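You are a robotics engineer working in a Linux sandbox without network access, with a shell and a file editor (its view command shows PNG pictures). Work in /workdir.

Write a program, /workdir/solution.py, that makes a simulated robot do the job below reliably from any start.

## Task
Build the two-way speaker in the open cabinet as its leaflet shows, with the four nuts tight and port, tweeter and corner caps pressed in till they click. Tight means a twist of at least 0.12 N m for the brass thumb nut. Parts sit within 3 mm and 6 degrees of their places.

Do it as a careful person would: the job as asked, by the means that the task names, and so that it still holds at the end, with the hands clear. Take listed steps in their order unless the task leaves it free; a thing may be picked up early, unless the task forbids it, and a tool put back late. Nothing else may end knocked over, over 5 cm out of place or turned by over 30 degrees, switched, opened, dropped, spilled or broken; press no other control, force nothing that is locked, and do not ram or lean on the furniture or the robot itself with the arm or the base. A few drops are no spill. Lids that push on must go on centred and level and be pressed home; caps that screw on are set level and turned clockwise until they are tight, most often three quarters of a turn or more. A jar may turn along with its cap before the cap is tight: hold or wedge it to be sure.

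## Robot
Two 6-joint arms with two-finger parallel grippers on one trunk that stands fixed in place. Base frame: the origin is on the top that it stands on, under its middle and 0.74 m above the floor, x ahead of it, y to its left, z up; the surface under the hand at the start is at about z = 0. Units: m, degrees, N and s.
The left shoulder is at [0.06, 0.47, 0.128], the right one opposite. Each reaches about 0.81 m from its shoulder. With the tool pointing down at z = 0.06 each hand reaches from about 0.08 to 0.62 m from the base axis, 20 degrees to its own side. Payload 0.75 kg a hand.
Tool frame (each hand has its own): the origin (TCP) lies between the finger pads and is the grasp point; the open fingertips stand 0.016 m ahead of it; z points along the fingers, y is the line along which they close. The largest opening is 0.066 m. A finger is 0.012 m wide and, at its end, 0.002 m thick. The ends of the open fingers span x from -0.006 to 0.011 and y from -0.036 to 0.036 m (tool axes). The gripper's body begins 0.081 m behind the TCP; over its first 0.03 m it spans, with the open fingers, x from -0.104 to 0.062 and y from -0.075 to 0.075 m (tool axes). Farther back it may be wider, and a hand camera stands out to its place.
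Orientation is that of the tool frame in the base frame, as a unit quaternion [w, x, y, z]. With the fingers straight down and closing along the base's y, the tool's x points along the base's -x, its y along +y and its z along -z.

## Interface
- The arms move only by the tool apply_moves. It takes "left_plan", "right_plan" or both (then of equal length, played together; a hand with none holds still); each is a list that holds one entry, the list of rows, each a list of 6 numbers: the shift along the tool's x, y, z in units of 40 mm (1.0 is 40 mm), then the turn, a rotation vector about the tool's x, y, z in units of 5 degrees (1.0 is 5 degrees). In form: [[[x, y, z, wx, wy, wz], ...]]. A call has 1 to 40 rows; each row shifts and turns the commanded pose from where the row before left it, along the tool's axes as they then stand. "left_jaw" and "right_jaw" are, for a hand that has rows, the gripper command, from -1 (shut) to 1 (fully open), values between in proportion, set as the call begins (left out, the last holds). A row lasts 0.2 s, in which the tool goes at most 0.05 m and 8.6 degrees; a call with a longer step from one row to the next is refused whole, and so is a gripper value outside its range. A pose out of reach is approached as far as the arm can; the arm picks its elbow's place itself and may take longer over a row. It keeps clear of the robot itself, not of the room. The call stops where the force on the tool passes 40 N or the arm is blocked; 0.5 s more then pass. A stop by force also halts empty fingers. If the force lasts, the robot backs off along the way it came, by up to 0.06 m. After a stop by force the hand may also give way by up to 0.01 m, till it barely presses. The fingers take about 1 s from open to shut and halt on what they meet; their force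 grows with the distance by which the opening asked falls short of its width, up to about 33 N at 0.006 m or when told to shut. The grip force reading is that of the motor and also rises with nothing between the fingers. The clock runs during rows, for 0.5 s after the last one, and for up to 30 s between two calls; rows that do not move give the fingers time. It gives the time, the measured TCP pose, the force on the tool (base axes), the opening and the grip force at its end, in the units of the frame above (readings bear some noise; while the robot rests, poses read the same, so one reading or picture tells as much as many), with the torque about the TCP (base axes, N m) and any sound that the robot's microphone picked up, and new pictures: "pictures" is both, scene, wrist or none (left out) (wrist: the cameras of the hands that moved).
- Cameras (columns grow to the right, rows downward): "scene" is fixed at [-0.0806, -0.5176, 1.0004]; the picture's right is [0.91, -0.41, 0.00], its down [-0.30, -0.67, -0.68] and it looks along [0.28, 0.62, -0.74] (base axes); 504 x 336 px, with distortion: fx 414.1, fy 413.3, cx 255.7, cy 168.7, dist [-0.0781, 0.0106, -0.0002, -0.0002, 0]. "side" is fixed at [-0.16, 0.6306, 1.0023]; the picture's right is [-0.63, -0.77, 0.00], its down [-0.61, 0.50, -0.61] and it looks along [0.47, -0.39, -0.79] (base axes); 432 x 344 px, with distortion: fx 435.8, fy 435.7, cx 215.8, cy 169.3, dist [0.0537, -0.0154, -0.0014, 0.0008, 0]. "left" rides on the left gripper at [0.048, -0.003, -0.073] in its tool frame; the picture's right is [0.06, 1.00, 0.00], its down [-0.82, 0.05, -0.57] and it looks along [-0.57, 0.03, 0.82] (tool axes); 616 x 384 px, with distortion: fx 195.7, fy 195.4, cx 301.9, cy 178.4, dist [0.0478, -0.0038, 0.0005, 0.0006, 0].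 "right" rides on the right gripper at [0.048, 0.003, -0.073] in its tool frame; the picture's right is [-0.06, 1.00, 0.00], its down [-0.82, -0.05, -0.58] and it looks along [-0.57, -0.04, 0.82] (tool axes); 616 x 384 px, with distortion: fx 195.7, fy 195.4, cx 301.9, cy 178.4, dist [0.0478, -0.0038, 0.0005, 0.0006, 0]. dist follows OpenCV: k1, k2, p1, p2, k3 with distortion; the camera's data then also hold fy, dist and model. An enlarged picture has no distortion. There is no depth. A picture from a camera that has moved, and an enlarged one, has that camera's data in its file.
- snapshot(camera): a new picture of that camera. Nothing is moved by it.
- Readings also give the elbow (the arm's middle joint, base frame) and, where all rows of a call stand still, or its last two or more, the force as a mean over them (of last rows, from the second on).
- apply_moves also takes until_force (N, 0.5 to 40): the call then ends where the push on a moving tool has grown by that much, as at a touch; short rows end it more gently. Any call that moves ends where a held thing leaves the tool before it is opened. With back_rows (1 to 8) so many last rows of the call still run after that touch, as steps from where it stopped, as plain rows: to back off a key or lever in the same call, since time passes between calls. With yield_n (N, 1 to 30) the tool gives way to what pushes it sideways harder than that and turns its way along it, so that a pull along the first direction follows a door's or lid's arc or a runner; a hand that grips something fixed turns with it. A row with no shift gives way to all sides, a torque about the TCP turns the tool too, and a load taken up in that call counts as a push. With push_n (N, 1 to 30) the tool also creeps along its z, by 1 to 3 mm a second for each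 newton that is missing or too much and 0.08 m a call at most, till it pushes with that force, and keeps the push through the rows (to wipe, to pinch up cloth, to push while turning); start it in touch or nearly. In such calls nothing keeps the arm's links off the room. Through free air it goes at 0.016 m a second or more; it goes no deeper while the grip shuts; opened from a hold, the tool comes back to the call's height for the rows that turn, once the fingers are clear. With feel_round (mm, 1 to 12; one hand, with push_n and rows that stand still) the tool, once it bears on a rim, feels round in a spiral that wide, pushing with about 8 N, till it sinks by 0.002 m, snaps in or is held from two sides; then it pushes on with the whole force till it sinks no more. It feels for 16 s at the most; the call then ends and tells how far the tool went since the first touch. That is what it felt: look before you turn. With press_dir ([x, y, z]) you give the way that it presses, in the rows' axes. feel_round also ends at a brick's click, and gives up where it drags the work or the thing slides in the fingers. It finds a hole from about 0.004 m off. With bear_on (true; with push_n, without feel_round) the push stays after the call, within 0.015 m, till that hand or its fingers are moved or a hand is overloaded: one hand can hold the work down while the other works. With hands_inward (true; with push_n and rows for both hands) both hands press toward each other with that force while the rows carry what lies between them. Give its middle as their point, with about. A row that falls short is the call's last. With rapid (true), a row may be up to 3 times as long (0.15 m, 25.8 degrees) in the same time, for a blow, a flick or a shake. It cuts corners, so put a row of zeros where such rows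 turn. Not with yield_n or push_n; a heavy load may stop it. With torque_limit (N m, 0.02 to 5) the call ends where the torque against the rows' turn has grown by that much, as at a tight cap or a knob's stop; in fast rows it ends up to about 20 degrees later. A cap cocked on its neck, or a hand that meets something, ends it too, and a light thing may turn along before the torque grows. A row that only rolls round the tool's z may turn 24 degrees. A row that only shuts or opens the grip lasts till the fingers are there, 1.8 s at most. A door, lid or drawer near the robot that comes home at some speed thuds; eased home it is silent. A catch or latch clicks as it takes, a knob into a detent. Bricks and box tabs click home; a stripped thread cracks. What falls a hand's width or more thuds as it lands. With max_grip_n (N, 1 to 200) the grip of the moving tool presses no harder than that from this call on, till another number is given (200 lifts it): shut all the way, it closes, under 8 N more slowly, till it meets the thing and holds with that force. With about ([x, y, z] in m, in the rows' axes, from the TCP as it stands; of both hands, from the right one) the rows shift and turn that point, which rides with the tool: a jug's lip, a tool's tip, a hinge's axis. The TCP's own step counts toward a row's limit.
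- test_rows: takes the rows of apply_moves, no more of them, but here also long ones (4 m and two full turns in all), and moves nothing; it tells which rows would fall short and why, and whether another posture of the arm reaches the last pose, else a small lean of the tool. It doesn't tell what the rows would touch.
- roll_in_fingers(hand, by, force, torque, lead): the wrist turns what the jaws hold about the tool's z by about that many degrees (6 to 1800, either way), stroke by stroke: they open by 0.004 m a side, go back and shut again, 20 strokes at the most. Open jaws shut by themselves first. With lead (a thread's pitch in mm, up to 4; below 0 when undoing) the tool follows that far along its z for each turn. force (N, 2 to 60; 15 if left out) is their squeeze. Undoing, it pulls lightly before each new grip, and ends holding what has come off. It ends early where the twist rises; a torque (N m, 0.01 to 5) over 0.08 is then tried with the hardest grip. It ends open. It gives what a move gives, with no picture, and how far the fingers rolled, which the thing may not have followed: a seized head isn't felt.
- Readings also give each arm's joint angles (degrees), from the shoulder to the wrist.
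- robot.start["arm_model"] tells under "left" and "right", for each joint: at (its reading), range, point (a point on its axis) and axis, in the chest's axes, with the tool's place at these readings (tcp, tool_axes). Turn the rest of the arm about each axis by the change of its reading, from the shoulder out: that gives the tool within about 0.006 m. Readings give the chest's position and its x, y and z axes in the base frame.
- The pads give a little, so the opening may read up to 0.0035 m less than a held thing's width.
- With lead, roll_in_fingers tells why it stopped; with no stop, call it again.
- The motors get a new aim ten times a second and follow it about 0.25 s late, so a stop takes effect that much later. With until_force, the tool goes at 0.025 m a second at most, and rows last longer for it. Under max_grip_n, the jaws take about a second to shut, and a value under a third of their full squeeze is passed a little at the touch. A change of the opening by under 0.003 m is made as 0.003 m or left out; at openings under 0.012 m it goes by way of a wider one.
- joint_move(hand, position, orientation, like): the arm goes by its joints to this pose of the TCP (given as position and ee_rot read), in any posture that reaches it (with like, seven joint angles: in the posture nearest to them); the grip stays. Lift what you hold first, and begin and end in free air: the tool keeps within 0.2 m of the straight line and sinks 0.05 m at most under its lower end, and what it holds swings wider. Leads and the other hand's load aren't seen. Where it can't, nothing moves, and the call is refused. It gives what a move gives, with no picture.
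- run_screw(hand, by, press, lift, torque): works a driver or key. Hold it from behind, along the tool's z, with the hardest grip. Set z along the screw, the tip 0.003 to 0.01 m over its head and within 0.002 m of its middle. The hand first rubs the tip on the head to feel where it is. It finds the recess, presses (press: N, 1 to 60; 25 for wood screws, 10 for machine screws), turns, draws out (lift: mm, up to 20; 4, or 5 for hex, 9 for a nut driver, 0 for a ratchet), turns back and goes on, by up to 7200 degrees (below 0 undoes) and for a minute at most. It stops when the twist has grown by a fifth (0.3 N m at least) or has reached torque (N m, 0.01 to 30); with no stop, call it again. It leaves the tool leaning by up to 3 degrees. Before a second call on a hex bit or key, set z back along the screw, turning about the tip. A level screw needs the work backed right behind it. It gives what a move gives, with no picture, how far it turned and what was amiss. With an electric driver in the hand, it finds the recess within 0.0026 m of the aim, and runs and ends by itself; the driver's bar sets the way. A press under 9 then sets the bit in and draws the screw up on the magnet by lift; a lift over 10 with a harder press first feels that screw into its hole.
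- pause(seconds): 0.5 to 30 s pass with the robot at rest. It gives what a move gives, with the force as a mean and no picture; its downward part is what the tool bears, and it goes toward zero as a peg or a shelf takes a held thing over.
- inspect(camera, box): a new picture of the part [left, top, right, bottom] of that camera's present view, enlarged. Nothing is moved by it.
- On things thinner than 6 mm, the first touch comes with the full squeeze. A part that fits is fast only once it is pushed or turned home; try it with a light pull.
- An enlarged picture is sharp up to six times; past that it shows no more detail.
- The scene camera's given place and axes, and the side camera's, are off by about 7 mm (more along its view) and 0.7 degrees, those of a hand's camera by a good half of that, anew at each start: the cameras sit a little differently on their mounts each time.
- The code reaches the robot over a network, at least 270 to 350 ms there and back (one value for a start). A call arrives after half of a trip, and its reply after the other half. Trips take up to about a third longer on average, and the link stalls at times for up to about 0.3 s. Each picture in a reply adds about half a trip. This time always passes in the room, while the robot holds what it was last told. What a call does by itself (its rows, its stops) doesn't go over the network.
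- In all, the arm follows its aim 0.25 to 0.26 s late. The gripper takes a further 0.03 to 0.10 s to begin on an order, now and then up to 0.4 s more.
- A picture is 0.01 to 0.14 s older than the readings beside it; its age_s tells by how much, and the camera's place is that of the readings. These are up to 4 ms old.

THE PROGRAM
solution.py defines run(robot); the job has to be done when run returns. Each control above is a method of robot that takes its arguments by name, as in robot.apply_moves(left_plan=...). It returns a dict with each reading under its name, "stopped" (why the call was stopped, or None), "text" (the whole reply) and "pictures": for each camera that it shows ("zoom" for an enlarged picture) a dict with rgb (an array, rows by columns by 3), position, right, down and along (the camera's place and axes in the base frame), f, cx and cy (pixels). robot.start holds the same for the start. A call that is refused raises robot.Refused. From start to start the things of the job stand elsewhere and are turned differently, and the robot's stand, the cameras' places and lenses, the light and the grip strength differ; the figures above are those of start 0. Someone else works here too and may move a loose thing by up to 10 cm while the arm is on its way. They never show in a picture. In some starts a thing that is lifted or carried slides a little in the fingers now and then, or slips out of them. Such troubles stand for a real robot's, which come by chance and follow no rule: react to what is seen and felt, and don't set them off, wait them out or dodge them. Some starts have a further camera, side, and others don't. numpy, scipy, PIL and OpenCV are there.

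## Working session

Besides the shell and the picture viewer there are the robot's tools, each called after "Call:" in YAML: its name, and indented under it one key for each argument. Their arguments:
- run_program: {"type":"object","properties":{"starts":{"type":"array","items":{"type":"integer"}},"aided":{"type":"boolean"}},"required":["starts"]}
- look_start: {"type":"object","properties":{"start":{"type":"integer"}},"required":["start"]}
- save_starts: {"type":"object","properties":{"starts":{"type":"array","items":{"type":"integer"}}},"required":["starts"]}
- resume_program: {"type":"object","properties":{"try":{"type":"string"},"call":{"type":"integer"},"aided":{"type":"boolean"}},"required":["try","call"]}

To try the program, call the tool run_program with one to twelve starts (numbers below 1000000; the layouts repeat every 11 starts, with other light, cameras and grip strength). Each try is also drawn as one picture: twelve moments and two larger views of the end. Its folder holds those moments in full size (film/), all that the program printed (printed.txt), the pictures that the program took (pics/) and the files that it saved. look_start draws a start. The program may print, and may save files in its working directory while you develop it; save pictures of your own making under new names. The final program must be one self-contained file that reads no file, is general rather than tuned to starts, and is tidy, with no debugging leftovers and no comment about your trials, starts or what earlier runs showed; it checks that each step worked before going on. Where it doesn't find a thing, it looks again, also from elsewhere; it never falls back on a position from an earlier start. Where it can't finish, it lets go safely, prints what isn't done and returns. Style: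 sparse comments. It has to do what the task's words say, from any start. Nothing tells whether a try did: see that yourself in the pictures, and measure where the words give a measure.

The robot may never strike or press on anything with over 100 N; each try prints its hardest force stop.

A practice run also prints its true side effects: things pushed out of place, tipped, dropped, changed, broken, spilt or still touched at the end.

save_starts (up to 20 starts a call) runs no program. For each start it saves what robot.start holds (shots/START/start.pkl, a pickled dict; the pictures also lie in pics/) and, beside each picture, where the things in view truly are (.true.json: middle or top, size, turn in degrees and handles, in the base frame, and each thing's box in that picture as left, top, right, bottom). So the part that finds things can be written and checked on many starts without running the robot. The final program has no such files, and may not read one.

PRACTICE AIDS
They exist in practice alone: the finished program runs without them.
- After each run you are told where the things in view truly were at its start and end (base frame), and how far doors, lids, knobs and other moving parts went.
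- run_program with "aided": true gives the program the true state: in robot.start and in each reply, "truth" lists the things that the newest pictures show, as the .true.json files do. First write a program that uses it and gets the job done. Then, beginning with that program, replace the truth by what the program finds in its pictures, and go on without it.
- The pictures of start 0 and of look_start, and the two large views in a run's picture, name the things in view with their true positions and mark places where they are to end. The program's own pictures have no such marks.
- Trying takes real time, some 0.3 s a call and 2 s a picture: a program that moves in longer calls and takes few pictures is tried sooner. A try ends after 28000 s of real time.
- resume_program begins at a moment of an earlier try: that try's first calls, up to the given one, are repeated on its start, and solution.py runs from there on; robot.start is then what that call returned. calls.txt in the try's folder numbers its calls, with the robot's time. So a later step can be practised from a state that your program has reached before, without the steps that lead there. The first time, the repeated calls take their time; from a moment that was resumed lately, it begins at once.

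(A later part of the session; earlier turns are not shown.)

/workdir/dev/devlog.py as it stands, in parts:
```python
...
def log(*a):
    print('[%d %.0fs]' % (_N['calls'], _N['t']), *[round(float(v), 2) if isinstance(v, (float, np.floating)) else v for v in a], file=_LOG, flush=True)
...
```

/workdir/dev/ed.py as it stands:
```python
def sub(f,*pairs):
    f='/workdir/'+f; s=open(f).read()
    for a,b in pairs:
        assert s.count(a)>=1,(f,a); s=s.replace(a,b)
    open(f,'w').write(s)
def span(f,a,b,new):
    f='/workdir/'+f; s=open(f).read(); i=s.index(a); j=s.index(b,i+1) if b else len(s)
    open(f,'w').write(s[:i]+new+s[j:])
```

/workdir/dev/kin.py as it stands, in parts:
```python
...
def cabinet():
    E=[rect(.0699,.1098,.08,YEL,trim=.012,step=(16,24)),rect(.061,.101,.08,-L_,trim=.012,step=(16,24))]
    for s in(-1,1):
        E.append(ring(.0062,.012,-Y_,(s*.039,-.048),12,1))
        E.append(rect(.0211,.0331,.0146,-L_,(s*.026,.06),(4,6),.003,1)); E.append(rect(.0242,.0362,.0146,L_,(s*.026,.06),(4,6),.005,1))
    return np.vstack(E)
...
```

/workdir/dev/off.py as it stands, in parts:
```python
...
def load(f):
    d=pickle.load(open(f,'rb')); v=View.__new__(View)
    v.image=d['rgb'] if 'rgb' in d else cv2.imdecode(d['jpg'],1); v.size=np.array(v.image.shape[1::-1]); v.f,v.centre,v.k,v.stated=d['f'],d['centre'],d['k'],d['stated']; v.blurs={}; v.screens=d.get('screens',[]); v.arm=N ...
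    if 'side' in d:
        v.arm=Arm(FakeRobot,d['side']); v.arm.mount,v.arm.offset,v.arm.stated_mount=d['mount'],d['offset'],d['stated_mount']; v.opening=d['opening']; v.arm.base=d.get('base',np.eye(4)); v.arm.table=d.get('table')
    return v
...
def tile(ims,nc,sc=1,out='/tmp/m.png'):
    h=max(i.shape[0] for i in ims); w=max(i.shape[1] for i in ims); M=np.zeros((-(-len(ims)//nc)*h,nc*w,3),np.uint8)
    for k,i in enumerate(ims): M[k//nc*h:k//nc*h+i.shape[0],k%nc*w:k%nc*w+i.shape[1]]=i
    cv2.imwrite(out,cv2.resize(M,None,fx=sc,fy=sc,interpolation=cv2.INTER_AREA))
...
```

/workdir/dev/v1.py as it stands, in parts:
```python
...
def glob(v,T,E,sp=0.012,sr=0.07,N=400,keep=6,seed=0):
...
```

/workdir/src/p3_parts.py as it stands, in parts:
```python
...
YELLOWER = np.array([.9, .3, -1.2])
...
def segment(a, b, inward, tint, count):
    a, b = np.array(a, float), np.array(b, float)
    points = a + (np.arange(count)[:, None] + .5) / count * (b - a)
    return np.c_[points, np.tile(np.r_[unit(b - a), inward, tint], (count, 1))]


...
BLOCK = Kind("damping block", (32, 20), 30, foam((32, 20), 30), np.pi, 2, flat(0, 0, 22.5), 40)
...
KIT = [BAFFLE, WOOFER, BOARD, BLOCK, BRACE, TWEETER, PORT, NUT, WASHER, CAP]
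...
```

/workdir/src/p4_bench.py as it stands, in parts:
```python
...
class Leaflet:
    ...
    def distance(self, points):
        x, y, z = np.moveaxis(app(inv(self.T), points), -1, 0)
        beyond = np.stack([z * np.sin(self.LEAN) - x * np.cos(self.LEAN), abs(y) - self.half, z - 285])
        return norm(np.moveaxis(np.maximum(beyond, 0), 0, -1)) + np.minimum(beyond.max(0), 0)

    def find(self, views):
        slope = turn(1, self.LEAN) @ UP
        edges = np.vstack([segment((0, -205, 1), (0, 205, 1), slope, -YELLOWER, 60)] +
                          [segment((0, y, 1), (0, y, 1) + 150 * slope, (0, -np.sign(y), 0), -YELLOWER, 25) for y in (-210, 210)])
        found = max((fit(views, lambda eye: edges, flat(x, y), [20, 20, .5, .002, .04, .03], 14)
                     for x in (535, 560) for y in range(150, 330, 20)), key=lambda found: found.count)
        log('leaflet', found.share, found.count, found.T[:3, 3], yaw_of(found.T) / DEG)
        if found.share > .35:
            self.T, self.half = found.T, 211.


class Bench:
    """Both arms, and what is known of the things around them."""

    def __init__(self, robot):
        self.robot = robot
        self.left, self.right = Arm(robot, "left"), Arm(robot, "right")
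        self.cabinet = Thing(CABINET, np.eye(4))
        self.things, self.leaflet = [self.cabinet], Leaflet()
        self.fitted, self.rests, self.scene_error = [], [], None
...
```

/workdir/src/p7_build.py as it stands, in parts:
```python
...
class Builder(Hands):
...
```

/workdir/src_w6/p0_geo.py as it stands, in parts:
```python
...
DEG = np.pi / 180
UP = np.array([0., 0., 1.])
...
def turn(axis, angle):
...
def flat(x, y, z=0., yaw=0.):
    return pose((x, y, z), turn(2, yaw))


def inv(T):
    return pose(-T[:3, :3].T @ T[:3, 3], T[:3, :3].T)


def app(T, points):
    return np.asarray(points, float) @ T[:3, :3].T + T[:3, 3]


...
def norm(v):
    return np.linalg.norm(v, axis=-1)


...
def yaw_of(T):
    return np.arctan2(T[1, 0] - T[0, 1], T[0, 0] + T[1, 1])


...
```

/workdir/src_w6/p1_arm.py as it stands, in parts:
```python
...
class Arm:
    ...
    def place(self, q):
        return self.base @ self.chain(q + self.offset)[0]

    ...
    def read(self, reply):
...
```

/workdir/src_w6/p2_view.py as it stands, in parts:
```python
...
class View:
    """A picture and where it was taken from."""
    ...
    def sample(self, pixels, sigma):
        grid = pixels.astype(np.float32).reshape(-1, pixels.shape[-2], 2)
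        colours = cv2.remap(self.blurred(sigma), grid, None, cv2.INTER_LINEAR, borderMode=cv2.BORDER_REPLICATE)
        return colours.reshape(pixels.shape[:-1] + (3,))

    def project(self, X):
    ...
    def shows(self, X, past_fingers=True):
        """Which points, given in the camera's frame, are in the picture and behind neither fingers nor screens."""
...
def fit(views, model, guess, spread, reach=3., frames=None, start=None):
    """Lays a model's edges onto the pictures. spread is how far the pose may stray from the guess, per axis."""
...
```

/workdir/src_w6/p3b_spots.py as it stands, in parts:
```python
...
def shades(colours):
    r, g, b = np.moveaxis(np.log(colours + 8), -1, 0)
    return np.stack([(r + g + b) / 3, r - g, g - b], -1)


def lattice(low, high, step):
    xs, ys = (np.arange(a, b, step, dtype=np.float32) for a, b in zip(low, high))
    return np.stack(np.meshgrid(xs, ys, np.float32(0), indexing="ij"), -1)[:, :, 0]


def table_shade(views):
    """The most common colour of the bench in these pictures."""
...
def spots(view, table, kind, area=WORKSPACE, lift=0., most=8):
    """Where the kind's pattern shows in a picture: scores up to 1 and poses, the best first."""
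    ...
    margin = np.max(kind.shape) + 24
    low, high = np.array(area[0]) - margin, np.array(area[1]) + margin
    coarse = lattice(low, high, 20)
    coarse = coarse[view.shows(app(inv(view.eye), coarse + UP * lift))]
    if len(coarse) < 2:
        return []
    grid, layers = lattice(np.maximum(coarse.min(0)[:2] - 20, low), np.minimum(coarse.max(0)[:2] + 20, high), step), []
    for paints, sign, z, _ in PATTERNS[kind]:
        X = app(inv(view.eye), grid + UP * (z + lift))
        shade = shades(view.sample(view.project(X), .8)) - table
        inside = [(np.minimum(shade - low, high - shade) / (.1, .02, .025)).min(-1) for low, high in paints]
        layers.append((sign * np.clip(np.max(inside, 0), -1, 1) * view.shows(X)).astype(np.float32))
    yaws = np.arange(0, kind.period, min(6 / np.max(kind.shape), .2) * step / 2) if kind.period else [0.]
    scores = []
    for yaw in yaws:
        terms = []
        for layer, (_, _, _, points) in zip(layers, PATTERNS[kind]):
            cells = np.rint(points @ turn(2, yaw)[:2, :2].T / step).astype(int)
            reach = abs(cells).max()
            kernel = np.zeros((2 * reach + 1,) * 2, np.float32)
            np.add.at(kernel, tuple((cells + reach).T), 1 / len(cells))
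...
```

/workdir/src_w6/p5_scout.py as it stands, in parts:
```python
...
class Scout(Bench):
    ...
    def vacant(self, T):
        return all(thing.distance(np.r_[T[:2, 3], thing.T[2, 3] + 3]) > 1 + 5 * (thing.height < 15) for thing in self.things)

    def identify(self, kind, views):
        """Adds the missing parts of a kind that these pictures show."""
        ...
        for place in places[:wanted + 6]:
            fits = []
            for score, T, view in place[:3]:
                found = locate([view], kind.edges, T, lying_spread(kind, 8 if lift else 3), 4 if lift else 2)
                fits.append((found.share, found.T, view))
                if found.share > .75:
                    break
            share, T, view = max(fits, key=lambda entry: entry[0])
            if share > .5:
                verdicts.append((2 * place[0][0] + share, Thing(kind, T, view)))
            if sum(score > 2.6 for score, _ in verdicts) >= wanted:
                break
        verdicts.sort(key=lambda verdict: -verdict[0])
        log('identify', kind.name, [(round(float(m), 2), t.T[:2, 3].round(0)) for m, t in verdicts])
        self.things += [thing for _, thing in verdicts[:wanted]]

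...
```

```bash
cd /workdir && grep "identify\|leaflet" runs/026_start40/log.txt | cut -c1-250 | head -11; grep -h "identify damping\|leaflet" runs/026_*/log.txt runs/023_*/log.txt | grep "^\[[56][0-9] " | cut -c1-220; grep -v settle runs/026_start45/log.txt | grep -B12 -m1 "identify corner cap \[(3.0, array(\[1[78]" | cut -c1-200;  grep -v settle runs/026_start49/log.txt | grep -n "SETBACK\|fallen\|examine" | cut -c1-200
```

```text
[59 137s] leaflet 0.35 61 [537.83 237.25   0.46] 0.51
[59 137s] identify baffle [(2.28, array([328., 373.]))]
[59 137s] identify woofer [(2.98, array([245.,  40.]))]
[59 137s] identify crossover [(2.89, array([103., 228.]))]
[59 137s] identify damping block [(2.54, array([650., -66.])), (1.87, array([556., 308.]))]
[59 137s] identify brace [(3.0, array([439., 524.]))]
[59 137s] identify tweeter [(2.96, array([436.,  28.]))]
[59 137s] identify port [(2.53, array([ 356., -106.]))]
[59 137s] identify thumb nut [(2.73, array([469., 191.])), (2.69, array([ 173., -167.])), (2.66, array([ 558., -116.])), (2.62, array([498., -14.]))]
[59 137s] identify washer [(2.92, array([148., 118.])), (2.78, array([484., 107.])), (2.74, array([90.,  9.])), (2.74, array([422., -45.]))]
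[59 137s] identify corner cap [(2.87, array([471., 424.])), (2.84, array([111., 309.])), (2.82, array([504., 365.])), (2.66, array([354., 516.]))]
[59 137s] leaflet 0.35 61 [537.83 237.25   0.46] 0.51
[59 137s] identify damping block [(2.54, array([650., -66.])), (1.87, array([556., 308.]))]
[63 143s] leaflet 0.59 105 [549.16 217.89   0.88] -0.32
[63 143s] identify damping block []
[59 137s] leaflet 0.6 107 [550.36 211.58   0.16] -2.46
[59 137s] identify damping block [(2.71, array([ 474., -188.])), (2.67, array([472.,  57.]))]
[59 132s] leaflet 0.53 86 [539.76 258.26   0.33] -0.02
[59 132s] identify damping block [(2.81, array([490.,  51.])), (2.75, array([479., 125.]))]
[59 132s] leaflet 0.66 101 [536.9  292.94   0.91] 0.23
[59 132s] identify damping block [(2.87, array([478., 118.])), (2.69, array([251., 181.]))]
[57 135s] leaflet 0.5 108 [541.82 188.17  -0.14] -0.32
[57 135s] identify damping block [(3.0, array([ 272., -100.])), (2.94, array([490., 169.]))]
[59 140s] leaflet 0.69 135 [546.2  177.2    0.61] -1.2
[59 140s] identify damping block [(2.81, array([486.,  58.])), (2.67, array([ 614., -108.]))]
[59 140s] leaflet 0.48 106 [533.32 199.7   -0.52] -1.83
[59 140s] identify damping block [(2.96, array([466.,  32.])), (2.71, array([132.,  84.]))]
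[59 137s] leaflet 0.65 120 [542.03 197.36  -0.29] 1.46
[59 137s] identify damping block [(2.79, array([183., 150.])), (2.77, array([ 620., -113.]))]
[59 137s] leaflet 0.56 100 [553.95 185.21   0.11] 1.14
[59 137s] identify damping block [(2.96, array([455.,   9.])), (2.79, array([488., -72.]))]
[59 137s] leaflet 0.52 91 [554.53 213.44   0.26] -0.06
[59 137s] identify damping block [(3.0, array([ 388., -143.])), (2.94, array([486.,  43.]))]
[58 128s] leaflet 0.72 111 [536.23 293.67   0.87] 0.15
[58 128s] identify damping block [(2.97, array([478., 117.])), (2.97, array([251., 181.]))]
[58 137s] leaflet 0.38 75 [533.07 192.73  -0.51] -1.83
[58 137s] identify damping block [(2.94, array([466.,  32.])), (2.61, array([132.,  84.]))]
[58 131s] leaflet 0.67 120 [541.3  196.66  -0.48] 1.44
[58 131s] identify damping block [(2.74, array([183., 150.])), (2.73, array([ 620., -114.]))]
[58 132s] leaflet 0.57 111 [553.82 184.09   0.54] 1.11
[58 132s] identify damping block [(3.0, array([455.,   9.])), (2.97, array([487., -72.]))]
[58 136s] leaflet 0.55 90 [555.34 170.55  -0.24] 0.13
[58 136s] identify damping block [(2.99, array([ 388., -144.])), (2.87, array([486.,  43.]))]
[58 131s] leaflet 0.58 106 [550.36 213.61   0.73] -2.6
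[58 131s] identify damping block [(2.99, array([ 474., -188.])), (2.81, array([472.,  65.]))]
[58 133s] leaflet 0.78 127 [540.   258.31   0.48] -0.04
[58 133s] identify damping block [(2.98, array([490.,  51.])), (2.77, array([478., 126.]))]
[1047 1960s] lower 1.4 [0.08 0.16 0.19] [0.7, -2.1, 2.4] 16.6
[1048 1960s] held corner cap 1.0 21 [0. 0. 0.] [-0.01  0.01  0.  ]
[1049 1962s] lower -0.7 [-0.69  0.23  1.41] [1.4, -2.6, 14.6] 16.6
[1058 1977s] press [-60.12  99.18  90.52] [2.0, 0.9, 14.9] 0.0
[1059 1978s]   ~ apply_moves {'heard': 'snap'}
[1059 1978s] press [-59.4   99.55  90.05] [0.1, 2.8, 19.0] 0.0
[1063 1983s] speaker 1.0 61 [-0.57 -0.85  0.  ] [0.   0.   0.01]
[1064 1983s] seat both 0.95 [ 0.24 -0.76  0.  ] 0.95 [ 0.21 -0.77  0.12]
[1064 1983s] seat corner cap 0.95 36 [ 0.24 -0.76  0.  ] [ 0. -0. -0.]
[1064 1983s] === state cap wall 2571
[1088 2031s] leaflet 0.51 110 [541.58 187.99  -0.13] -0.32
[1088 2031s] identify corner cap [(2.71, array([179., 512.]))]
[1090 2034s] identify corner cap [(3.0, array([180., 511.]))]
```

```bash
cd /workdir && grep -v "settle\|^\[.*cal \|adj" runs/026_start44/log.txt | cut -c1-190 | awk '/state block/{n++} n>=2' | head -50
```

```text
[153 301s] === state block wall 276
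[155 308s] sight brace 1.0 62 [ 0.13 -0.1  -0.25]
[162 319s] take brace left spin 0.0 pitch 0.0 room 24.65 miss 0.8 high 0.91
[163 320s] shut 10.9 28.6
[166 323s] held brace 1.0 48 [0.18 0.06 0.76] [0.03 0.35 0.03]
[168 329s] held brace 0.9 43 [-0.   -0.01  0.23] [ 0.05  0.45 -0.09]
[169 329s] speaker 0.91 39 [-2.21 -0.57 -0.02] [ 0.   -0.    0.11]
[172 333s] held brace 0.85 41 [ 0.04  0.   -0.03] [-0.   -0.03 -0.02]
[173 333s] speaker 1.0 38 [-3.76  0.18 -0.02] [ 0. -0. -0.]
[183 351s] lower 24.5 [1.74 1.02 3.01] [-0.5, -2.6, 7.8] 10.9
[184 351s] held brace 0.78 39 [ 1.29 -0.07  0.12] [-0.25  5.89  0.01]
[184 351s] not in
[188 357s] held brace 0.8 39 [-0.46 -0.03 -0.25] [0.02 0.17 0.1 ]
[189 357s] speaker 0.9 44 [-2.94  0.04  0.  ] [-0.    0.   -0.05]
[192 361s] held brace 0.82 40 [-0.46  0.03 -0.08] [-0.04  0.88 -0.03]
[193 361s] speaker 0.8 32 [ 0.   -0.02 -0.02] [ 0. -0.  0.]
[203 378s] lower 24.5 [1.73 1.52 3.19] [1.1, -2.6, 6.9] 10.9
[204 378s] held brace 0.65 32 [ 0.26 -0.05  0.36] [-0.    2.25  0.04]
[205 381s] lower 12.5 [2.98 0.93 2.6 ] [0.6, -4.2, 6.3] 10.9
[206 384s] lower 0.5 [2.38 1.23 2.69] [0.8, -3.1, 6.2] 10.9
[207 385s] lower -2.0 [1.92 0.74 2.  ] [1.8, -4.1, 5.8] 10.9
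[211 390s] speaker 0.66 38 [5.01 0.32 0.01] [-0.    0.    0.22]
[212 390s] seat both 0.34 [1.96 1.11 0.  ] 0.32 [0.51 0.39 0.41]
[212 390s] seat brace 0.34 22 [1.96 1.11 0.  ] [-0.   -0.   -2.03]
[212 390s] NOT SEATED True
[212 390s] SETBACK the brace did not come to sit in its place
[215 393s] watch 5 0.88 154 [ 0.2  -0.41  0.  ] [-0.   -0.   -0.25]
[217 398s] speaker 0.85 95 [-0.01 -0.19 -0.  ] [ 0.    0.   -0.03]
[241 442s] leaflet 0.59 90 [536.95 292.77   0.51] 0.29
[241 442s] identify baffle [(2.4, array([388., 514.]))]
[241 442s] identify woofer [(3.0, array([368., 149.]))]
[241 442s] identify brace []
[241 442s] identify tweeter [(2.88, array([339., -76.]))]
[241 442s] identify port [(2.38, array([358.,  12.]))]
[241 442s] identify thumb nut [(2.86, array([466.,  42.])), (2.78, array([308.,  -0.])), (2.73, array([221.,  80.])), (2.73, array([272., 111.]))]
[241 442s] identify washer [(3.0, array([279., -78.])), (2.98, array([162., 134.])), (2.95, array([172., 183.])), (2.77, array([172.,  17.]))]
[241 442s] identify corner cap [(2.92, array([142., 309.])), (2.87, array([231., 283.])), (2.79, array([197., 336.])), (2.72, array([216., 479.]))]
[241 442s] fallen brace [(0.41, 2, array([256., 469.])), (0.4, 2, array([258., 440.])), (0.45, 2, array([256., 456.]))]
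[243 455s] examine brace [(0, -19, 0.49), (2, -37, 0.41), (1, -59, 0.24)] [256.86 450.86]
[246 467s] examine brace [(2, -32, 0.44), (0, -32, 0.41), (1, -46, 0.25)] [242.21 462.61]
[249 480s] examine brace [(0, -9, 0.54), (2, -10, 0.54), (1, -59, 0.18)] [254.32 464.55]
[251 487s] examine brace [(0, -17, 0.5), (2, -37, 0.41), (1, -48, 0.28)] [256.84 449.87]
[254 499s] examine brace [(2, -37, 0.41), (0, -42, 0.35), (1, -44, 0.25)] [261.52 452.68]
[257 512s] examine brace [(0, -28, 0.43), (2, -32, 0.42), (1, -61, 0.18)] [246.95 441.71]
[281 559s] leaflet 0.69 148 [536.35 293.33   0.63] 0.19
[281 559s] identify baffle [(2.46, array([388., 515.]))]
[281 559s] identify woofer [(3.0, array([367., 149.]))]
[281 559s] identify brace []
[281 559s] identify tweeter [(2.9, array([339., -76.]))]
[281 559s] identify port [(2.31, array([358.,  12.]))]
```

```bash
cd /workdir && cat dev/show.py | head -30; python3 dev/show.py 2 1 026_start44:169,173,189,211
```

```text
# usage: show.py cols scale run:call[,call...]   draws kept views with their fits
exec(open('/workdir/dev/off.py').read())
RAW=os.environ.get('RAW')
def overlay(f,sc=1):
    v=load(f); d=v.d; nm=os.path.basename(f)[:-4]
    k=NAMES[d['kind']].stances[d.get('stance',0)] if 'kind' in d else None
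    if RAW: im=cv2.resize(v.image[:,:,::-1].copy(),None,fx=sc,fy=sc)
    elif 'held' in nm: im=draw(v,d['grip'],k.edges,frame=inv(v.arm.mount),sc=sc)
    elif 'speaker' in nm:
        B=Builder(FakeRobot); B.fitted=[Thing(NAMES[n],T) for n,T in d['fitted']]; im=draw(v,d['T'],B.speaker_edges,sc=sc)
    elif 'post' in d: im=draw(v,d['T'],globals()[d['post']],sc=sc)
    elif 'kind' in d: im=draw(v,d['T'],k.likeness if 'examine' in nm else k.edges,sc=sc)
    else: im=cv2.resize(v.image[:,:,::-1].copy(),None,fx=sc,fy=sc)
    cv2.putText(im,f.split('/')[-3][4:]+' '+nm,(4,14),0,.5,(0,255,255),1); return im
if __name__=='__main__':
    fs=[]
    for arg in sys.argv[3:]:
        run,calls=arg.split(':'); run=glob.glob(f'/workdir/runs/{run}')[0]
        for c in calls.split(','): fs+=sorted(glob.glob(f'{run}/k/{int(c):04d}_*'))
    tile([overlay(f) for f in fs],int(sys.argv[1]),float(sys.argv[2]))
```

View /tmp/m.png

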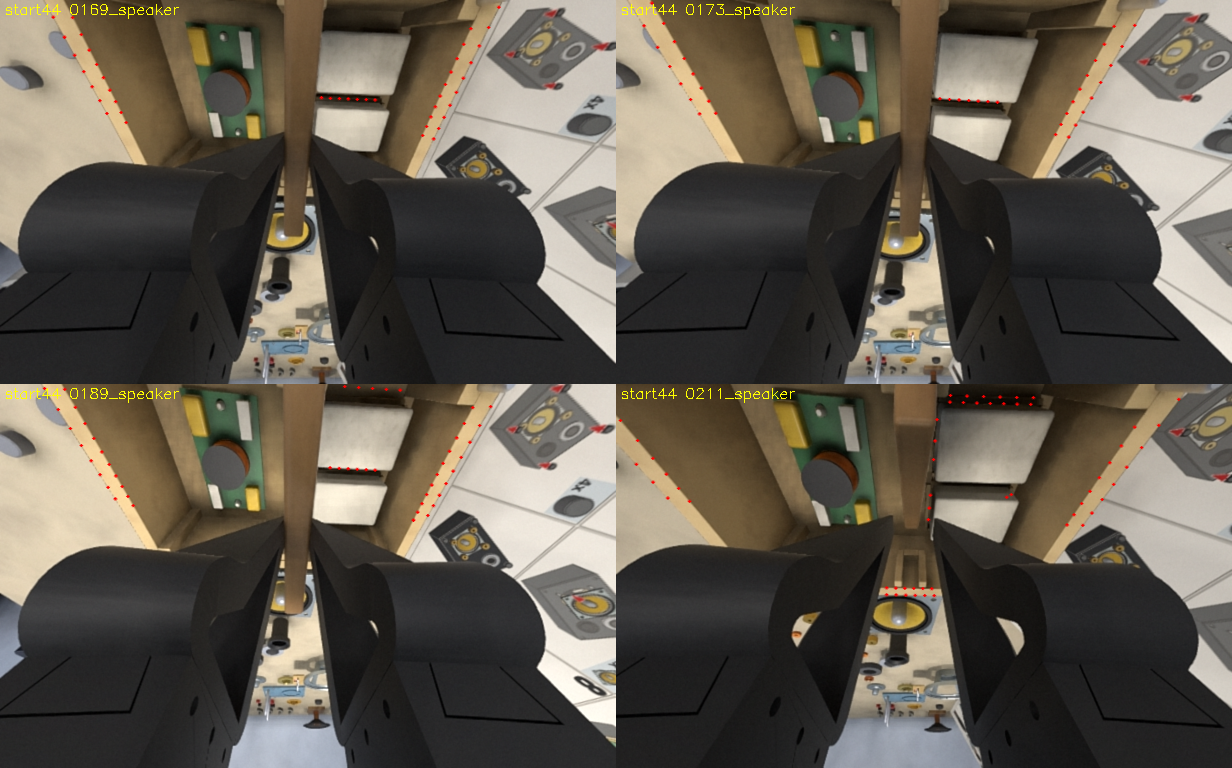

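```bash
cd /workdir && ls runs/026_start41/k | head -14 | tr '\n' ' '; cat > /tmp/b.py <<'E'
exec(open('/workdir/dev/off.py').read())
ims=[]
for run,places in (('026_start40',[(441,-107),(650,-76)]),('026_start41',[(481,72),(494,-7)])):
    for f in sorted(glob.glob(f'/workdir/runs/{run}/k/*_s.pkl'))[:11]:
        v=load(f)
        st=pickle.load(open(glob.glob(f'/workdir/runs/{run}/st/*survey*')[0],'rb')); v.arm.table=st['arms'][v.arm.side]['table']
        for p in places:
            X=app(inv(v.eye),np.array([[*p,30]]))
            if v.shows(X).all():
                sp=[(round(float(s),2),T[:2,3].round()) for s,T in spots(v,v.arm.table,BLOCK) if norm(T[:2,3]-p)<30]
                sh=shades(v.sample(v.project(X)[None],1.6))[0,0]-v.arm.table
                print(run,os.path.basename(f),v.arm.side,p,'shade',sh,'table',v.arm.table,sp)
                if len(ims)<40 and not any(f==g for g,_ in ims): ims.append((f,v.image[:,:,::-1]))
tile([i for f,i in ims[1:3]+ims[-3:-1]],2,.8)
E
python3 /tmp/b.py
```

```text
0040_speaker.pkl 0042_s.pkl 0044_s.pkl 0046_s.pkl 0048_s.pkl 0051_s.pkl 0053_s.pkl 0055_s.pkl 0057_s.pkl 0059_s.pkl 0061_s.pkl 0063_s.pkl 0066_sight.pkl 0074_held.pkl 026_start40 0042_s.pkl right (441, -107) shade [ 0.26 -0.04 -0.07] table [5.05 0.03 0.11] [(1.0, array([440., -98.]))]
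026_start40 0044_s.pkl right (650, -76) shade [ 0.32 -0.04 -0.06] table [5.05 0.03 0.11] [(1.0, array([648., -66.]))]
026_start41 0046_s.pkl right (481, 72) shade [ 0.28 -0.1  -0.19] table [5.28 0.1  0.19] []
026_start41 0046_s.pkl right (494, -7) shade [ 0.29 -0.1  -0.19] table [5.28 0.1  0.19] []
026_start41 0048_s.pkl right (494, -7) shade [ 0.29 -0.1  -0.19] table [5.28 0.1  0.19] []
026_start41 0055_s.pkl left (481, 72) shade [ 0.29 -0.1  -0.19] table [5.28 0.1  0.2 ] []
026_start41 0057_s.pkl left (481, 72) shade [ 0.28 -0.1  -0.15] table [5.28 0.1  0.2 ] []
026_start41 0057_s.pkl left (494, -7) shade [ 0.28 -0.1  -0.17] table [5.28 0.1  0.2 ] []
```

View /tmp/m.png

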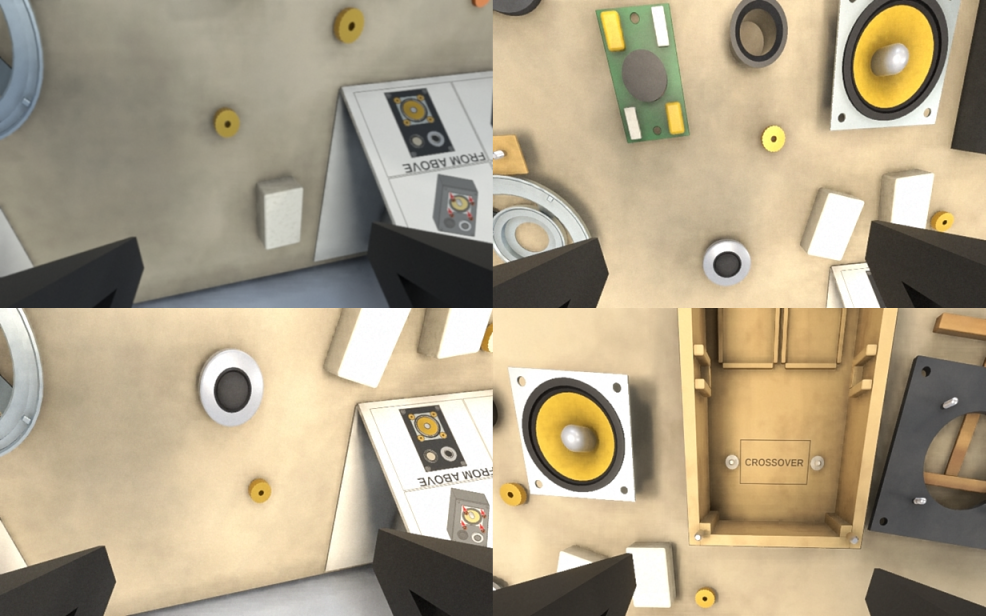

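```bash
cd /workdir && grep -v "settle\|^\[.*cal \|adj\|identify [tpwcb][^l]\|examine\|fallen\|leaflet" runs/026_start41/log.txt | cut -c1-150 | awk '/state crossover/{n++} n>=1' | grep -v "identify damping block \[\]" | head -48
```

```text
[112 242s] === state crossover wall 237
[136 288s] identify damping block [(1.77, array([482.,  76.]))]
[164 396s] sight damping block 0.9 47 [-3.36  0.28  0.04]
[174 415s] take damping block left spin 0.0 pitch 0.0 room 16.8 miss 2.65 high -4.72
[175 417s] shut 39.0 26.6
[178 420s] held damping block 1.0 38 [-0.05 -0.23  0.48] [-0.95 -0.18 -0.47]
[180 425s] held damping block 0.7 28 [-0.64  0.17  0.06] [-0.75 -0.78  0.36]
[181 425s] speaker 0.95 121 [ 0.62 -0.22 -0.02] [0.   0.   0.16]
[184 430s] held damping block 0.95 39 [ 0.17  0.3  -3.22] [ 1.66  2.2  -0.24]
[185 430s] speaker 0.95 80 [ 0.04 -0.18  0.01] [ 0.   -0.   -0.05]
[192 443s] lower -0.4 [-0.13 -0.12  0.7 ] [0.0, 0.4, 4.1] 39.0
[193 443s] held damping block 0.72 29 [ 0.15  0.01 -0.16] [ 0.04  0.18 -0.04]
[194 445s] lower -2.0 [-0.33 -0.51  1.94] [-0.3, -0.5, 13.5] 39.0
[198 449s] speaker 0.94 105 [-1.08  0.56 -0.02] [0.   0.   0.49]
[199 449s] seat both 0.98 [ 0.24  1.14 -0.  ] 0.75 [-0.61  1.57  0.35]
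[199 449s] seat damping block 0.98 51 [ 0.24  1.14 -0.  ] [-0.    0.   -0.02]
[199 449s] === state block wall 389
[297 745s] sight damping block 0.31 11 [  8.44 -10.94  -0.05]
[497 1345s] identify damping block [(1.64, array([571., 321.]))]
[535 1467s] sight damping block 0.52 27 [-0.26 -5.41  0.  ]
[551 1513s] sight damping block 0.52 27 [ 1.85 -0.19  0.02]
[568 1564s] sight damping block 0.37 19 [-4.13 -3.49 -0.07]
[569 1565s]   ~ apply_moves {'stopped': 'stopped in row 2 (left hand): the force on the tool passed its limit at 48 N (the readings are from after the
[569 1565s] SETBACK the left arm was stopped on its way
[572 1568s] watch 5 0.95 203 [-0.29  0.25 -0.  ] [ 0.    0.   -0.01]
[574 1576s] speaker 0.83 161 [ 0.09  0.43 -0.01] [ 0.   -0.    0.03]
[623 1719s] sight damping block 0.33 17 [-0.76 -4.42 -0.09]
[624 1720s]   ~ apply_moves {'stopped': 'stopped in row 1 (left hand): the force on the tool passed its limit at 62 N (the readings are from after the
[624 1720s] SETBACK the left arm was stopped on its way
[627 1722s] watch 5 0.95 203 [-0.09 -0.44 -0.  ] [ 0.    0.   -0.02]
[629 1731s] speaker 1.0 45 [ 97.54 113.03   0.  ] [ -0.     0.   -20.65]
[653 1779s] identify damping block [(1.68, array([224., 154.])), (1.53, array([317., -25.]))]
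[663 1820s] identify damping block [(1.48, array([117., 235.]))]
[667 1837s]   ~ apply_moves {'stopped': 'stopped in row 27 (right hand): the arm was blocked (hand on something outside); the commanded pose is now th
[667 1837s] SETBACK the right arm was stopped on its way
[670 1839s] watch 5 0.07 14 [-3.03 -0.62 -0.  ] [-0.    0.    1.65]
[671 1839s] watch 119 0.17 38 [-125.51   47.22   -0.83] [  0.     0.   -13.07]
[674 1855s] speaker 0.87 128 [ 65.18 -21.46  -0.  ] [ -0.    -0.   -10.07]
[678 1876s]   ~ apply_moves {'stopped': 'stopped in row 28 (right hand): the arm was blocked (hand on something outside); the commanded pose is now th
[678 1876s] SETBACK the right arm was stopped on its way
[681 1878s] watch 5 0.05 11 [-3.52 -7.11 -0.  ] [ 0.   -0.   -2.53]
[682 1878s] watch 119 0.18 38 [  -6.64 -100.93    0.21] [-0.    0.   19.24]
[685 1892s] speaker 0.87 154 [ 0.13 -0.46 -0.  ] [-0.   0.   0.1]
[691 1916s]   ~ apply_moves {'heard': 'thud'}
[699 1941s]   ~ apply_moves {'heard': 'thud'}
[731 2044s] sight damping block 0.65 28 [-10.56   0.41   0.14]
[733 2046s] sight damping block 0.93 39 [-10.98   0.28   0.03]
[736 2058s] sight damping block 0.92 48 [-0.25 -1.25 -0.5 ]
```

Call:
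save_starts:
  starts: [900,901,902,903,904,905,906,907,908,909,910,911,912,913,914,915,916,917,918,919]

```text
shots/900: start.pkl, pics/000_scene.true.json, pics/000_right.true.json, pics/000_left.true.json, pics/000_side.true.json
shots/901: start.pkl, pics/000_scene.true.json, pics/000_right.true.json, pics/000_left.true.json, pics/000_side.true.json
shots/902: start.pkl, pics/000_scene.true.json, pics/000_right.true.json, pics/000_left.true.json, pics/000_side.true.json
shots/903: start.pkl, pics/000_scene.true.json, pics/000_right.true.json, pics/000_left.true.json, pics/000_side.true.json
shots/904: start.pkl, pics/000_scene.true.json, pics/000_right.true.json, pics/000_left.true.json, pics/000_side.true.json
shots/905: start.pkl, pics/000_scene.true.json, pics/000_right.true.json, pics/000_left.true.json, pics/000_side.true.json
shots/906: start.pkl, pics/000_scene.true.json, pics/000_right.true.json, pics/000_left.true.json, pics/000_side.true.json
shots/907: start.pkl, pics/000_scene.true.json, pics/000_right.true.json, pics/000_left.true.json, pics/000_side.true.json
shots/908: start.pkl, pics/000_scene.true.json, pics/000_right.true.json, pics/000_left.true.json, pics/000_side.true.json
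shots/909: start.pkl, pics/000_scene.true.json, pics/000_right.true.json, pics/000_left.true.json, pics/000_side.true.json
shots/910: start.pkl, pics/000_scene.true.json, pics/000_right.true.json, pics/000_left.true.json, pics/000_side.true.json
shots/911: start.pkl, pics/000_scene.true.json, pics/000_right.true.json, pics/000_left.true.json, pics/000_side.true.json
shots/912: start.pkl, pics/000_scene.true.json, pics/000_right.true.json, pics/000_left.true.json, pics/000_side.true.json
shots/913: start.pkl, pics/000_scene.true.json, pics/000_right.true.json, pics/000_left.true.json, pics/000_side.true.json
shots/914: start.pkl, pics/000_scene.true.json, pics/000_right.true.json, pics/000_left.true.json, pics/000_side.true.json
shots/915: start.pkl, pics/000_scene.true.json, pics/000_right.true.json, pics/000_left.true.json, pics/000_side.true.json
shots/916: start.pkl, pics/000_scene.true.json, pics/000_right.true.json, pics/000_left.true.json, pics/000_side.true.json
shots/917: start.pkl, pics/000_scene.true.json, pics/000_right.true.json, pics/000_left.true.json, pics/000_side.true.json
shots/918: start.pkl, pics/000_scene.true.json, pics/000_right.true.json, pics/000_left.true.json, pics/000_side.true.json
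shots/919: start.pkl, pics/000_scene.true.json, pics/000_right.true.json, pics/000_left.true.json, pics/000_side.true.json
```

```bash
cd /workdir && cat > /tmp/b.py <<'E'
exec(open('/workdir/dev/off.py').read())
rows=[]
for f in glob.glob('/workdir/shots/*/start.pkl'):
    s=pickle.load(open(f,'rb')); n=int(f.split('/')[-2]); r=[n]
    for c in ('right','left','scene'):
        v=View(s['pictures'][c]); im=v.image
        try: t=table_shade([v]) if c=='scene' else None
        except Exception: t=None
        if c=='right':
            px=im[:110,150:470].reshape(-1,3).astype(np.float32); t=np.median(shades(px),0)
        if c=='left':
            px=im[:150].reshape(-1,3).astype(np.float32); t=np.percentile(shades(px)[:,0],90)[None]
        r+=list(np.round(t,2))
    rows.append(r)
rows.sort(key=lambda r:-r[1]); print(len(rows))
for r in rows[:7]+rows[-4:]: print(np.array(r))
for f in sorted(glob.glob('/workdir/runs/02[36]*/st/*survey*')):
    st=pickle.load(open(f,'rb')); print(f.split('/')[-3][-2:],st['arms']['left']['table'],st['arms']['right']['table'],end=' | ')
E
python3 /tmp/b.py
```

```text
40
[909.     5.31   0.02   0.13   5.31   5.37   0.06   0.15]
[12.    5.21  0.06  0.15  5.42  5.26  0.13  0.2 ]
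[14.    5.18  0.02  0.1   5.28  5.21  0.    0.08]
[910.     5.14   0.     0.08   5.13   5.19   0.06   0.15]
[916.     5.1    0.11   0.19   5.17   5.17   0.1    0.17]
[919.     5.09   0.07   0.12   5.43   5.26   0.08   0.12]
[902.     5.08   0.04   0.14   5.34   5.35   0.1    0.2 ]
[18.    4.79  0.04  0.1   5.26  4.98  0.07  0.14]
[906.     4.77   0.06   0.14   5.28   5.19   0.03   0.11]
[9.   4.76 0.02 0.12 5.05 5.12 0.03 0.12]
[917.     4.65   0.04   0.08   5.24   5.13   0.07   0.1 ]
22 [5.19 0.1  0.16] [5.38 0.1  0.18] | 25 [5.15 0.08 0.13] [5.03 0.05 0.11] | 26 [5.1  0.05 0.12] [5.14 0.07 0.15] | 27 [5.2  0.1  0.13] [4.99 0.07 0.1 ] | 28 [5.17 0.01 0.08] [4.98 0.05 0.11] | 31 [5.22 0.06 0.06] [5.32 0.09 0.1 ] | 32 [ 5.22 -0.02  0.06] [5.15 0.06 0.11] | 40 [5.05 0.1  0.16] [5.05 0.03 0.11] | 41 [5.28 0.1  0.2 ] [5.28 0.1  0.19] | 42 [5.26 0.07 0.13] [5.24 0.08 0.13] | 43 [5.29 0.06 0.11] [5.18 0.04 0.11] | 44 [5.22 0.07 0.14] [5.2  0.07 0.14] | 45 [5.01 0.09 0.16] [5.05 0.09 0.18] | 46 [ 5.36 -0.02  0.06] [ 5.15 -0.    0.08] | 47 [5.09 0.06 0.13] [5.05 0.1  0.15] | 48 [5.27 0.05 0.08] [5.14 0.06 0.07] | 49 [5.18 0.04 0.12] [5.1  0.03 0.11] | 50 [5.19 0.08 0.12] [5.04 0.07 0.12] | 
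```

```bash
cd /workdir && grep -h " take " runs/02[36]*/log.txt | awk '{for(i=1;i<=NF;i++) if($i=="room") print $(i+1), $4, $5}' | sort -n | head -6 | tr '\n' ';'; echo; cat > dev/lights.py <<'E'
# survey identification under synthetic light changes
exec(open('/workdir/dev/off.py').read())
from multiprocessing import Pool
def job(a):
    run,gain,cast=a
    sf=glob.glob(run+'/st/*survey*')[0]; st=pickle.load(open(sf,'rb')); n=int(os.path.basename(sf)[:4])
    vs=[load(f) for f in sorted(glob.glob(run+'/k/*_s.pkl')) if int(os.path.basename(f)[:4])<=n]
    for side in ('left','right'):
        own=[v for v in vs if v.arm.side==side]; t=st['arms'][side]['table']
        if gain:
            l,rg,gb=np.array([gain,*cast])-t; g=l-(rg-gb)/3; m=np.exp([g+rg,g,g-gb])
            for v in own: v.image=np.clip((v.image+8.)*m-8,0,255).astype(np.uint8)
        t=table_shade(own)
        for v in own: v.arm.table=t
    B=Builder(FakeRobot); B.cabinet.T=st['things'][0][1]
    B.leaflet.find([v for v in vs if v.shows(app(inv(v.eye),[(550,y,0) for y in range(0,500,50)])).any()])
    for k in KIT: B.identify(k,vs)
    ref=[(n,T[:2,3]) for n,T in st['things'][1:]]+EXTRA.get(run[-2:],[]); ref=[r for r in ref if not (r[0]=='damping block' and 540<r[1][0] and r[1][1]>100)]
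    got=[(t.kind.name,t.T[:2,3]) for t in B.things[1:]]
    near=lambda a,L: any(a[0]==b[0] and norm(a[1]-b[1])<16 for b in L)
    return run[-12:],gain,cast,'leaf',B.leaflet.T[:2,3].round(),B.leaflet.half,'missed',[(a[0][-6:],*a[1].round().astype(int).tolist()) for a in ref if not near(a,got)],'extra',[(a[0][-6:],*a[1].round().astype(int).tolist()) for a in got if not near(a,ref)]
EXTRA={'40':[('damping block',np.array([441,-98]))],'41':[('damping block',np.array([481,72])),('damping block',np.array([494,-7]))]}
if __name__=='__main__':
    runs=sorted(r for a in sys.argv[1].split(',') for r in glob.glob('/workdir/runs/'+a))
    lights=eval(sys.argv[2])
    with Pool(2) as p:
        for r in p.imap(job,[(r,g,c) for g,c in lights for r in runs]):
            if r[7] or r[9] or r[5]>250 or os.environ.get('ALL'): print(*r,flush=True)
E
time OMP_NUM_THREADS=1 python3 dev/lights.py '026_*' '[(0,0),(5.38,(.1,.2))]'
```

```text
2.72 thumb nut;2.97 thumb nut;3.25 thumb nut;5.1 corner cap;5.22 corner cap;6.42 damping block;
/026_start40 0 0 leaf [538. 237.] 211.0 missed [(' block', 441, -98)] extra [(' block', 556, 308)]
/026_start41 0 0 leaf [549. 218.] 211.0 missed [(' block', 481, 72), (' block', 494, -7)] extra []
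/026_start40 5.38 (0.1, 0.2) leaf [537. 310.] 211.0 missed [(' block', 650, -66), ('washer', 148, 118), (' block', 441, -98)] extra []
/026_start41 5.38 (0.1, 0.2) leaf [557. 206.] 211.0 missed [('washer', 136, 67), (' block', 481, 72), (' block', 494, -7)] extra []
/026_start42 5.38 (0.1, 0.2) leaf [549. 212.] 211.0 missed [(' block', 474, -188), (' block', 472, 57), ('mb nut', 110, -99)] extra []
/026_start43 5.38 (0.1, 0.2) leaf [538. 258.] 211.0 missed [(' block', 490, 51), (' block', 479, 125)] extra []
/026_start44 5.38 (0.1, 0.2) leaf [536. 303.] 211.0 missed [(' block', 478, 118)] extra []
/026_start45 5.38 (0.1, 0.2) leaf [542. 176.] 211.0 missed [(' block', 272, -100), (' block', 490, 169)] extra []
/026_start46 5.38 (0.1, 0.2) leaf [546. 214.] 211.0 missed [(' block', 614, -108)] extra [(' block', 582, 366)]
/026_start47 5.38 (0.1, 0.2) leaf [532. 203.] 211.0 missed [(' block', 466, 32), (' block', 132, 84), ('washer', 95, -145)] extra []
/026_start48 5.38 (0.1, 0.2) leaf [541. 197.] 211.0 missed [(' block', 183, 150), (' block', 620, -113), ('washer', 268, -171)] extra []
/026_start49 5.38 (0.1, 0.2) leaf [553. 176.] 211.0 missed [(' block', 455, 9), (' block', 488, -72), ('washer', 325, -127)] extra []
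/026_start50 5.38 (0.1, 0.2) leaf [556. 175.] 211.0 missed [(' block', 388, -143), (' block', 486, 43)] extra []
real	2m22.454s
user	4m27.207s
sys	0m1.609s
```

```bash
cd /workdir && cat > /tmp/e.py <<'E'
exec(open('/workdir/dev/ed.py').read())
sub('src/p3b_spots.py',
 ('''def lattice(''','''def painted(view, points, table, paints):
    """How well each point's colour fits one of the paints, from -1 to 1. Glare may have clipped a warm colour to white."""
    X = app(inv(view.eye), points)
    colours = view.sample(view.project(X), .8)
    clipped = np.clip((colours[..., 1:] - 238) / 14, 0, 1)
    shade = shades(colours) - table
    guesses = shade, shade + .6 * table * np.concatenate([np.zeros_like(shade[..., :1]), clipped], -1)
    inside = [(np.minimum(guess - low, high - guess) / (.1, .02, .025)).min(-1) for low, high in paints for guess in guesses]
    return np.clip(np.max(inside, 0), -1, 1) * view.shows(X)


def lattice('''),
 ('''        X = app(inv(view.eye), grid + UP * (z + lift))
        shade = shades(view.sample(view.project(X), .8)) - table
        inside = [(np.minimum(shade - low, high - shade) / (.1, .02, .025)).min(-1) for low, high in paints]
        layers.append((sign * np.clip(np.max(inside, 0), -1, 1) * view.shows(X)).astype(np.float32))
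''','''        layers.append((sign * painted(view, grid + UP * (z + lift), table, paints)).astype(np.float32))
'''))
span('src/p4_bench.py','    def find(self, views):','class Bench','''    def covers(self, point):
        x, y, _ = app(inv(self.T), point)
        return x > -5 and abs(y) < self.half

    def find(self, views):
        """Its pale face tells where it stands along the bench, and its edges how far back."""
        slope = turn(1, self.LEAN) @ UP
        face = lattice((0, -120), (1, 620), 4) + np.array([(x, 0, 0) + up * slope for x in (535, 555) for up in (6, 14)])[:, None]
        pale = np.sum([painted(view, face, view.arm.table, [PAPER]) for view in views], 0).max(0)
        middle = face[0, np.convolve(np.sign(pale), np.ones(105), "same").argmax(), 1]
        edges = np.vstack([segment((0, -205, 1), (0, 205, 1), slope, -YELLOWER, 60)] +
                          [segment((0, y, 1), (0, y, 1) + 150 * slope, (0, -np.sign(y), 0), -YELLOWER, 25) for y in (-210, 210)])
        found = max((fit(views, lambda eye: edges, flat(x, middle + y), [20, 8, .5, .002, .04, .03], 10)
                     for x in (530, 545, 560) for y in (-12, 0, 12)), key=lambda found: found.count)
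        log('leaflet', middle, found.share, found.count, found.T[:3, 3], yaw_of(found.T) / DEG)
        self.T, self.half = (found.T, 211.) if found.share > .35 else (flat(530, middle), 225.)
        self.middle = middle, round(found.share, 2)


'''),
sub('src/p3b_spots.py',("GREEN = ","PAPER = (-.7, -.3, -.4), (.8, .02, -.035)\nGREEN = "))
sub('src/p5_scout.py',
 ("""        return all(thing.distance(np.r_[T[:2, 3], thing.T[2, 3] + 3]) > 1 + 5 * (thing.height < 15) for thing in self.things)
""","""        return not self.leaflet.covers(T[:3, 3]) and all(
            thing.distance(np.r_[T[:2, 3], thing.T[2, 3] + 3]) > 1 + 5 * (thing.height < 15) for thing in self.things)
"""),
 ("            if share > .5:\n                verdicts","            if share > (.3 if place[0][0] > .85 else .5):\n                verdicts"))
sub('dev/lights.py',("B.leaflet.half,'missed'","B.leaflet.half+0*print(run[-2:],int(run[-2:])%11,B.leaflet.middle,B.leaflet.T[:2,3].round(),end='; ').__sizeof__(),'missed'"))
E
python3 /tmp/e.py; time OMP_NUM_THREADS=1 python3 dev/lights.py '026_*' '[(0,0),(5.38,(.1,.2))]'
```

```text
/026_start40 5.38 (0.1, 0.2) leaf [538. 201.] 211.0 missed [('washer', 148, 118)] extra []
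/026_start41 5.38 (0.1, 0.2) leaf [557. 206.] 211.0 missed [('washer', 136, 67)] extra []
/026_start42 5.38 (0.1, 0.2) leaf [549. 212.] 211.0 missed [('mb nut', 110, -99)] extra []
/026_start47 5.38 (0.1, 0.2) leaf [532. 203.] 211.0 missed [('washer', 95, -145)] extra []
/026_start48 5.38 (0.1, 0.2) leaf [541. 204.] 211.0 missed [('washer', 268, -171)] extra []
/026_start49 5.38 (0.1, 0.2) leaf [553. 184.] 211.0 missed [('washer', 325, -127)] extra []
41 8 (np.float64(212.0), 0.57) [549. 218.]; 42 9 (np.float64(204.0), 0.6) [551. 215.]; 44 0 (np.float64(284.0), 0.65) [537. 293.]; 46 2 (np.float64(172.0), 0.7) [546. 179.]; 48 4 (np.float64(200.0), 0.7) [542. 200.]; 50 6 (np.float64(172.0), 0.48) [555. 176.]; 41 8 (np.float64(212.0), 0.63) [557. 206.]; 43 10 (np.float64(248.0), 0.56) [539. 248.]; 45 1 (np.float64(184.0), 0.53) [543. 192.]; 47 3 (np.float64(196.0), 0.73) [532. 203.]; 49 5 (np.float64(184.0), 0.76) [553. 184.]; 40 7 (np.float64(192.0), 0.3) [530. 192.]; 43 10 (np.float64(248.0), 0.54) [540. 258.]; 45 1 (np.float64(184.0), 0.53) [542. 182.]; 47 3 (np.float64(196.0), 0.52) [533. 199.]; 49 5 (np.float64(184.0), 0.56) [554. 185.]; 40 7 (np.float64(192.0), 0.51) [538. 201.]; 42 9 (np.float64(204.0), 0.78) [549. 212.]; 44 0 (np.float64(284.0), 0.67) [536. 293.]; 46 2 (np.float64(172.0), 0.65) [545. 175.]; 48 4 (np.float64(200.0), 0.5) [541. 204.]; 50 6 (np.float64(172.0), 0.54) [556. 180.]; 
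real	2m26.880s
user	4m38.310s
sys	0m1.747s
```

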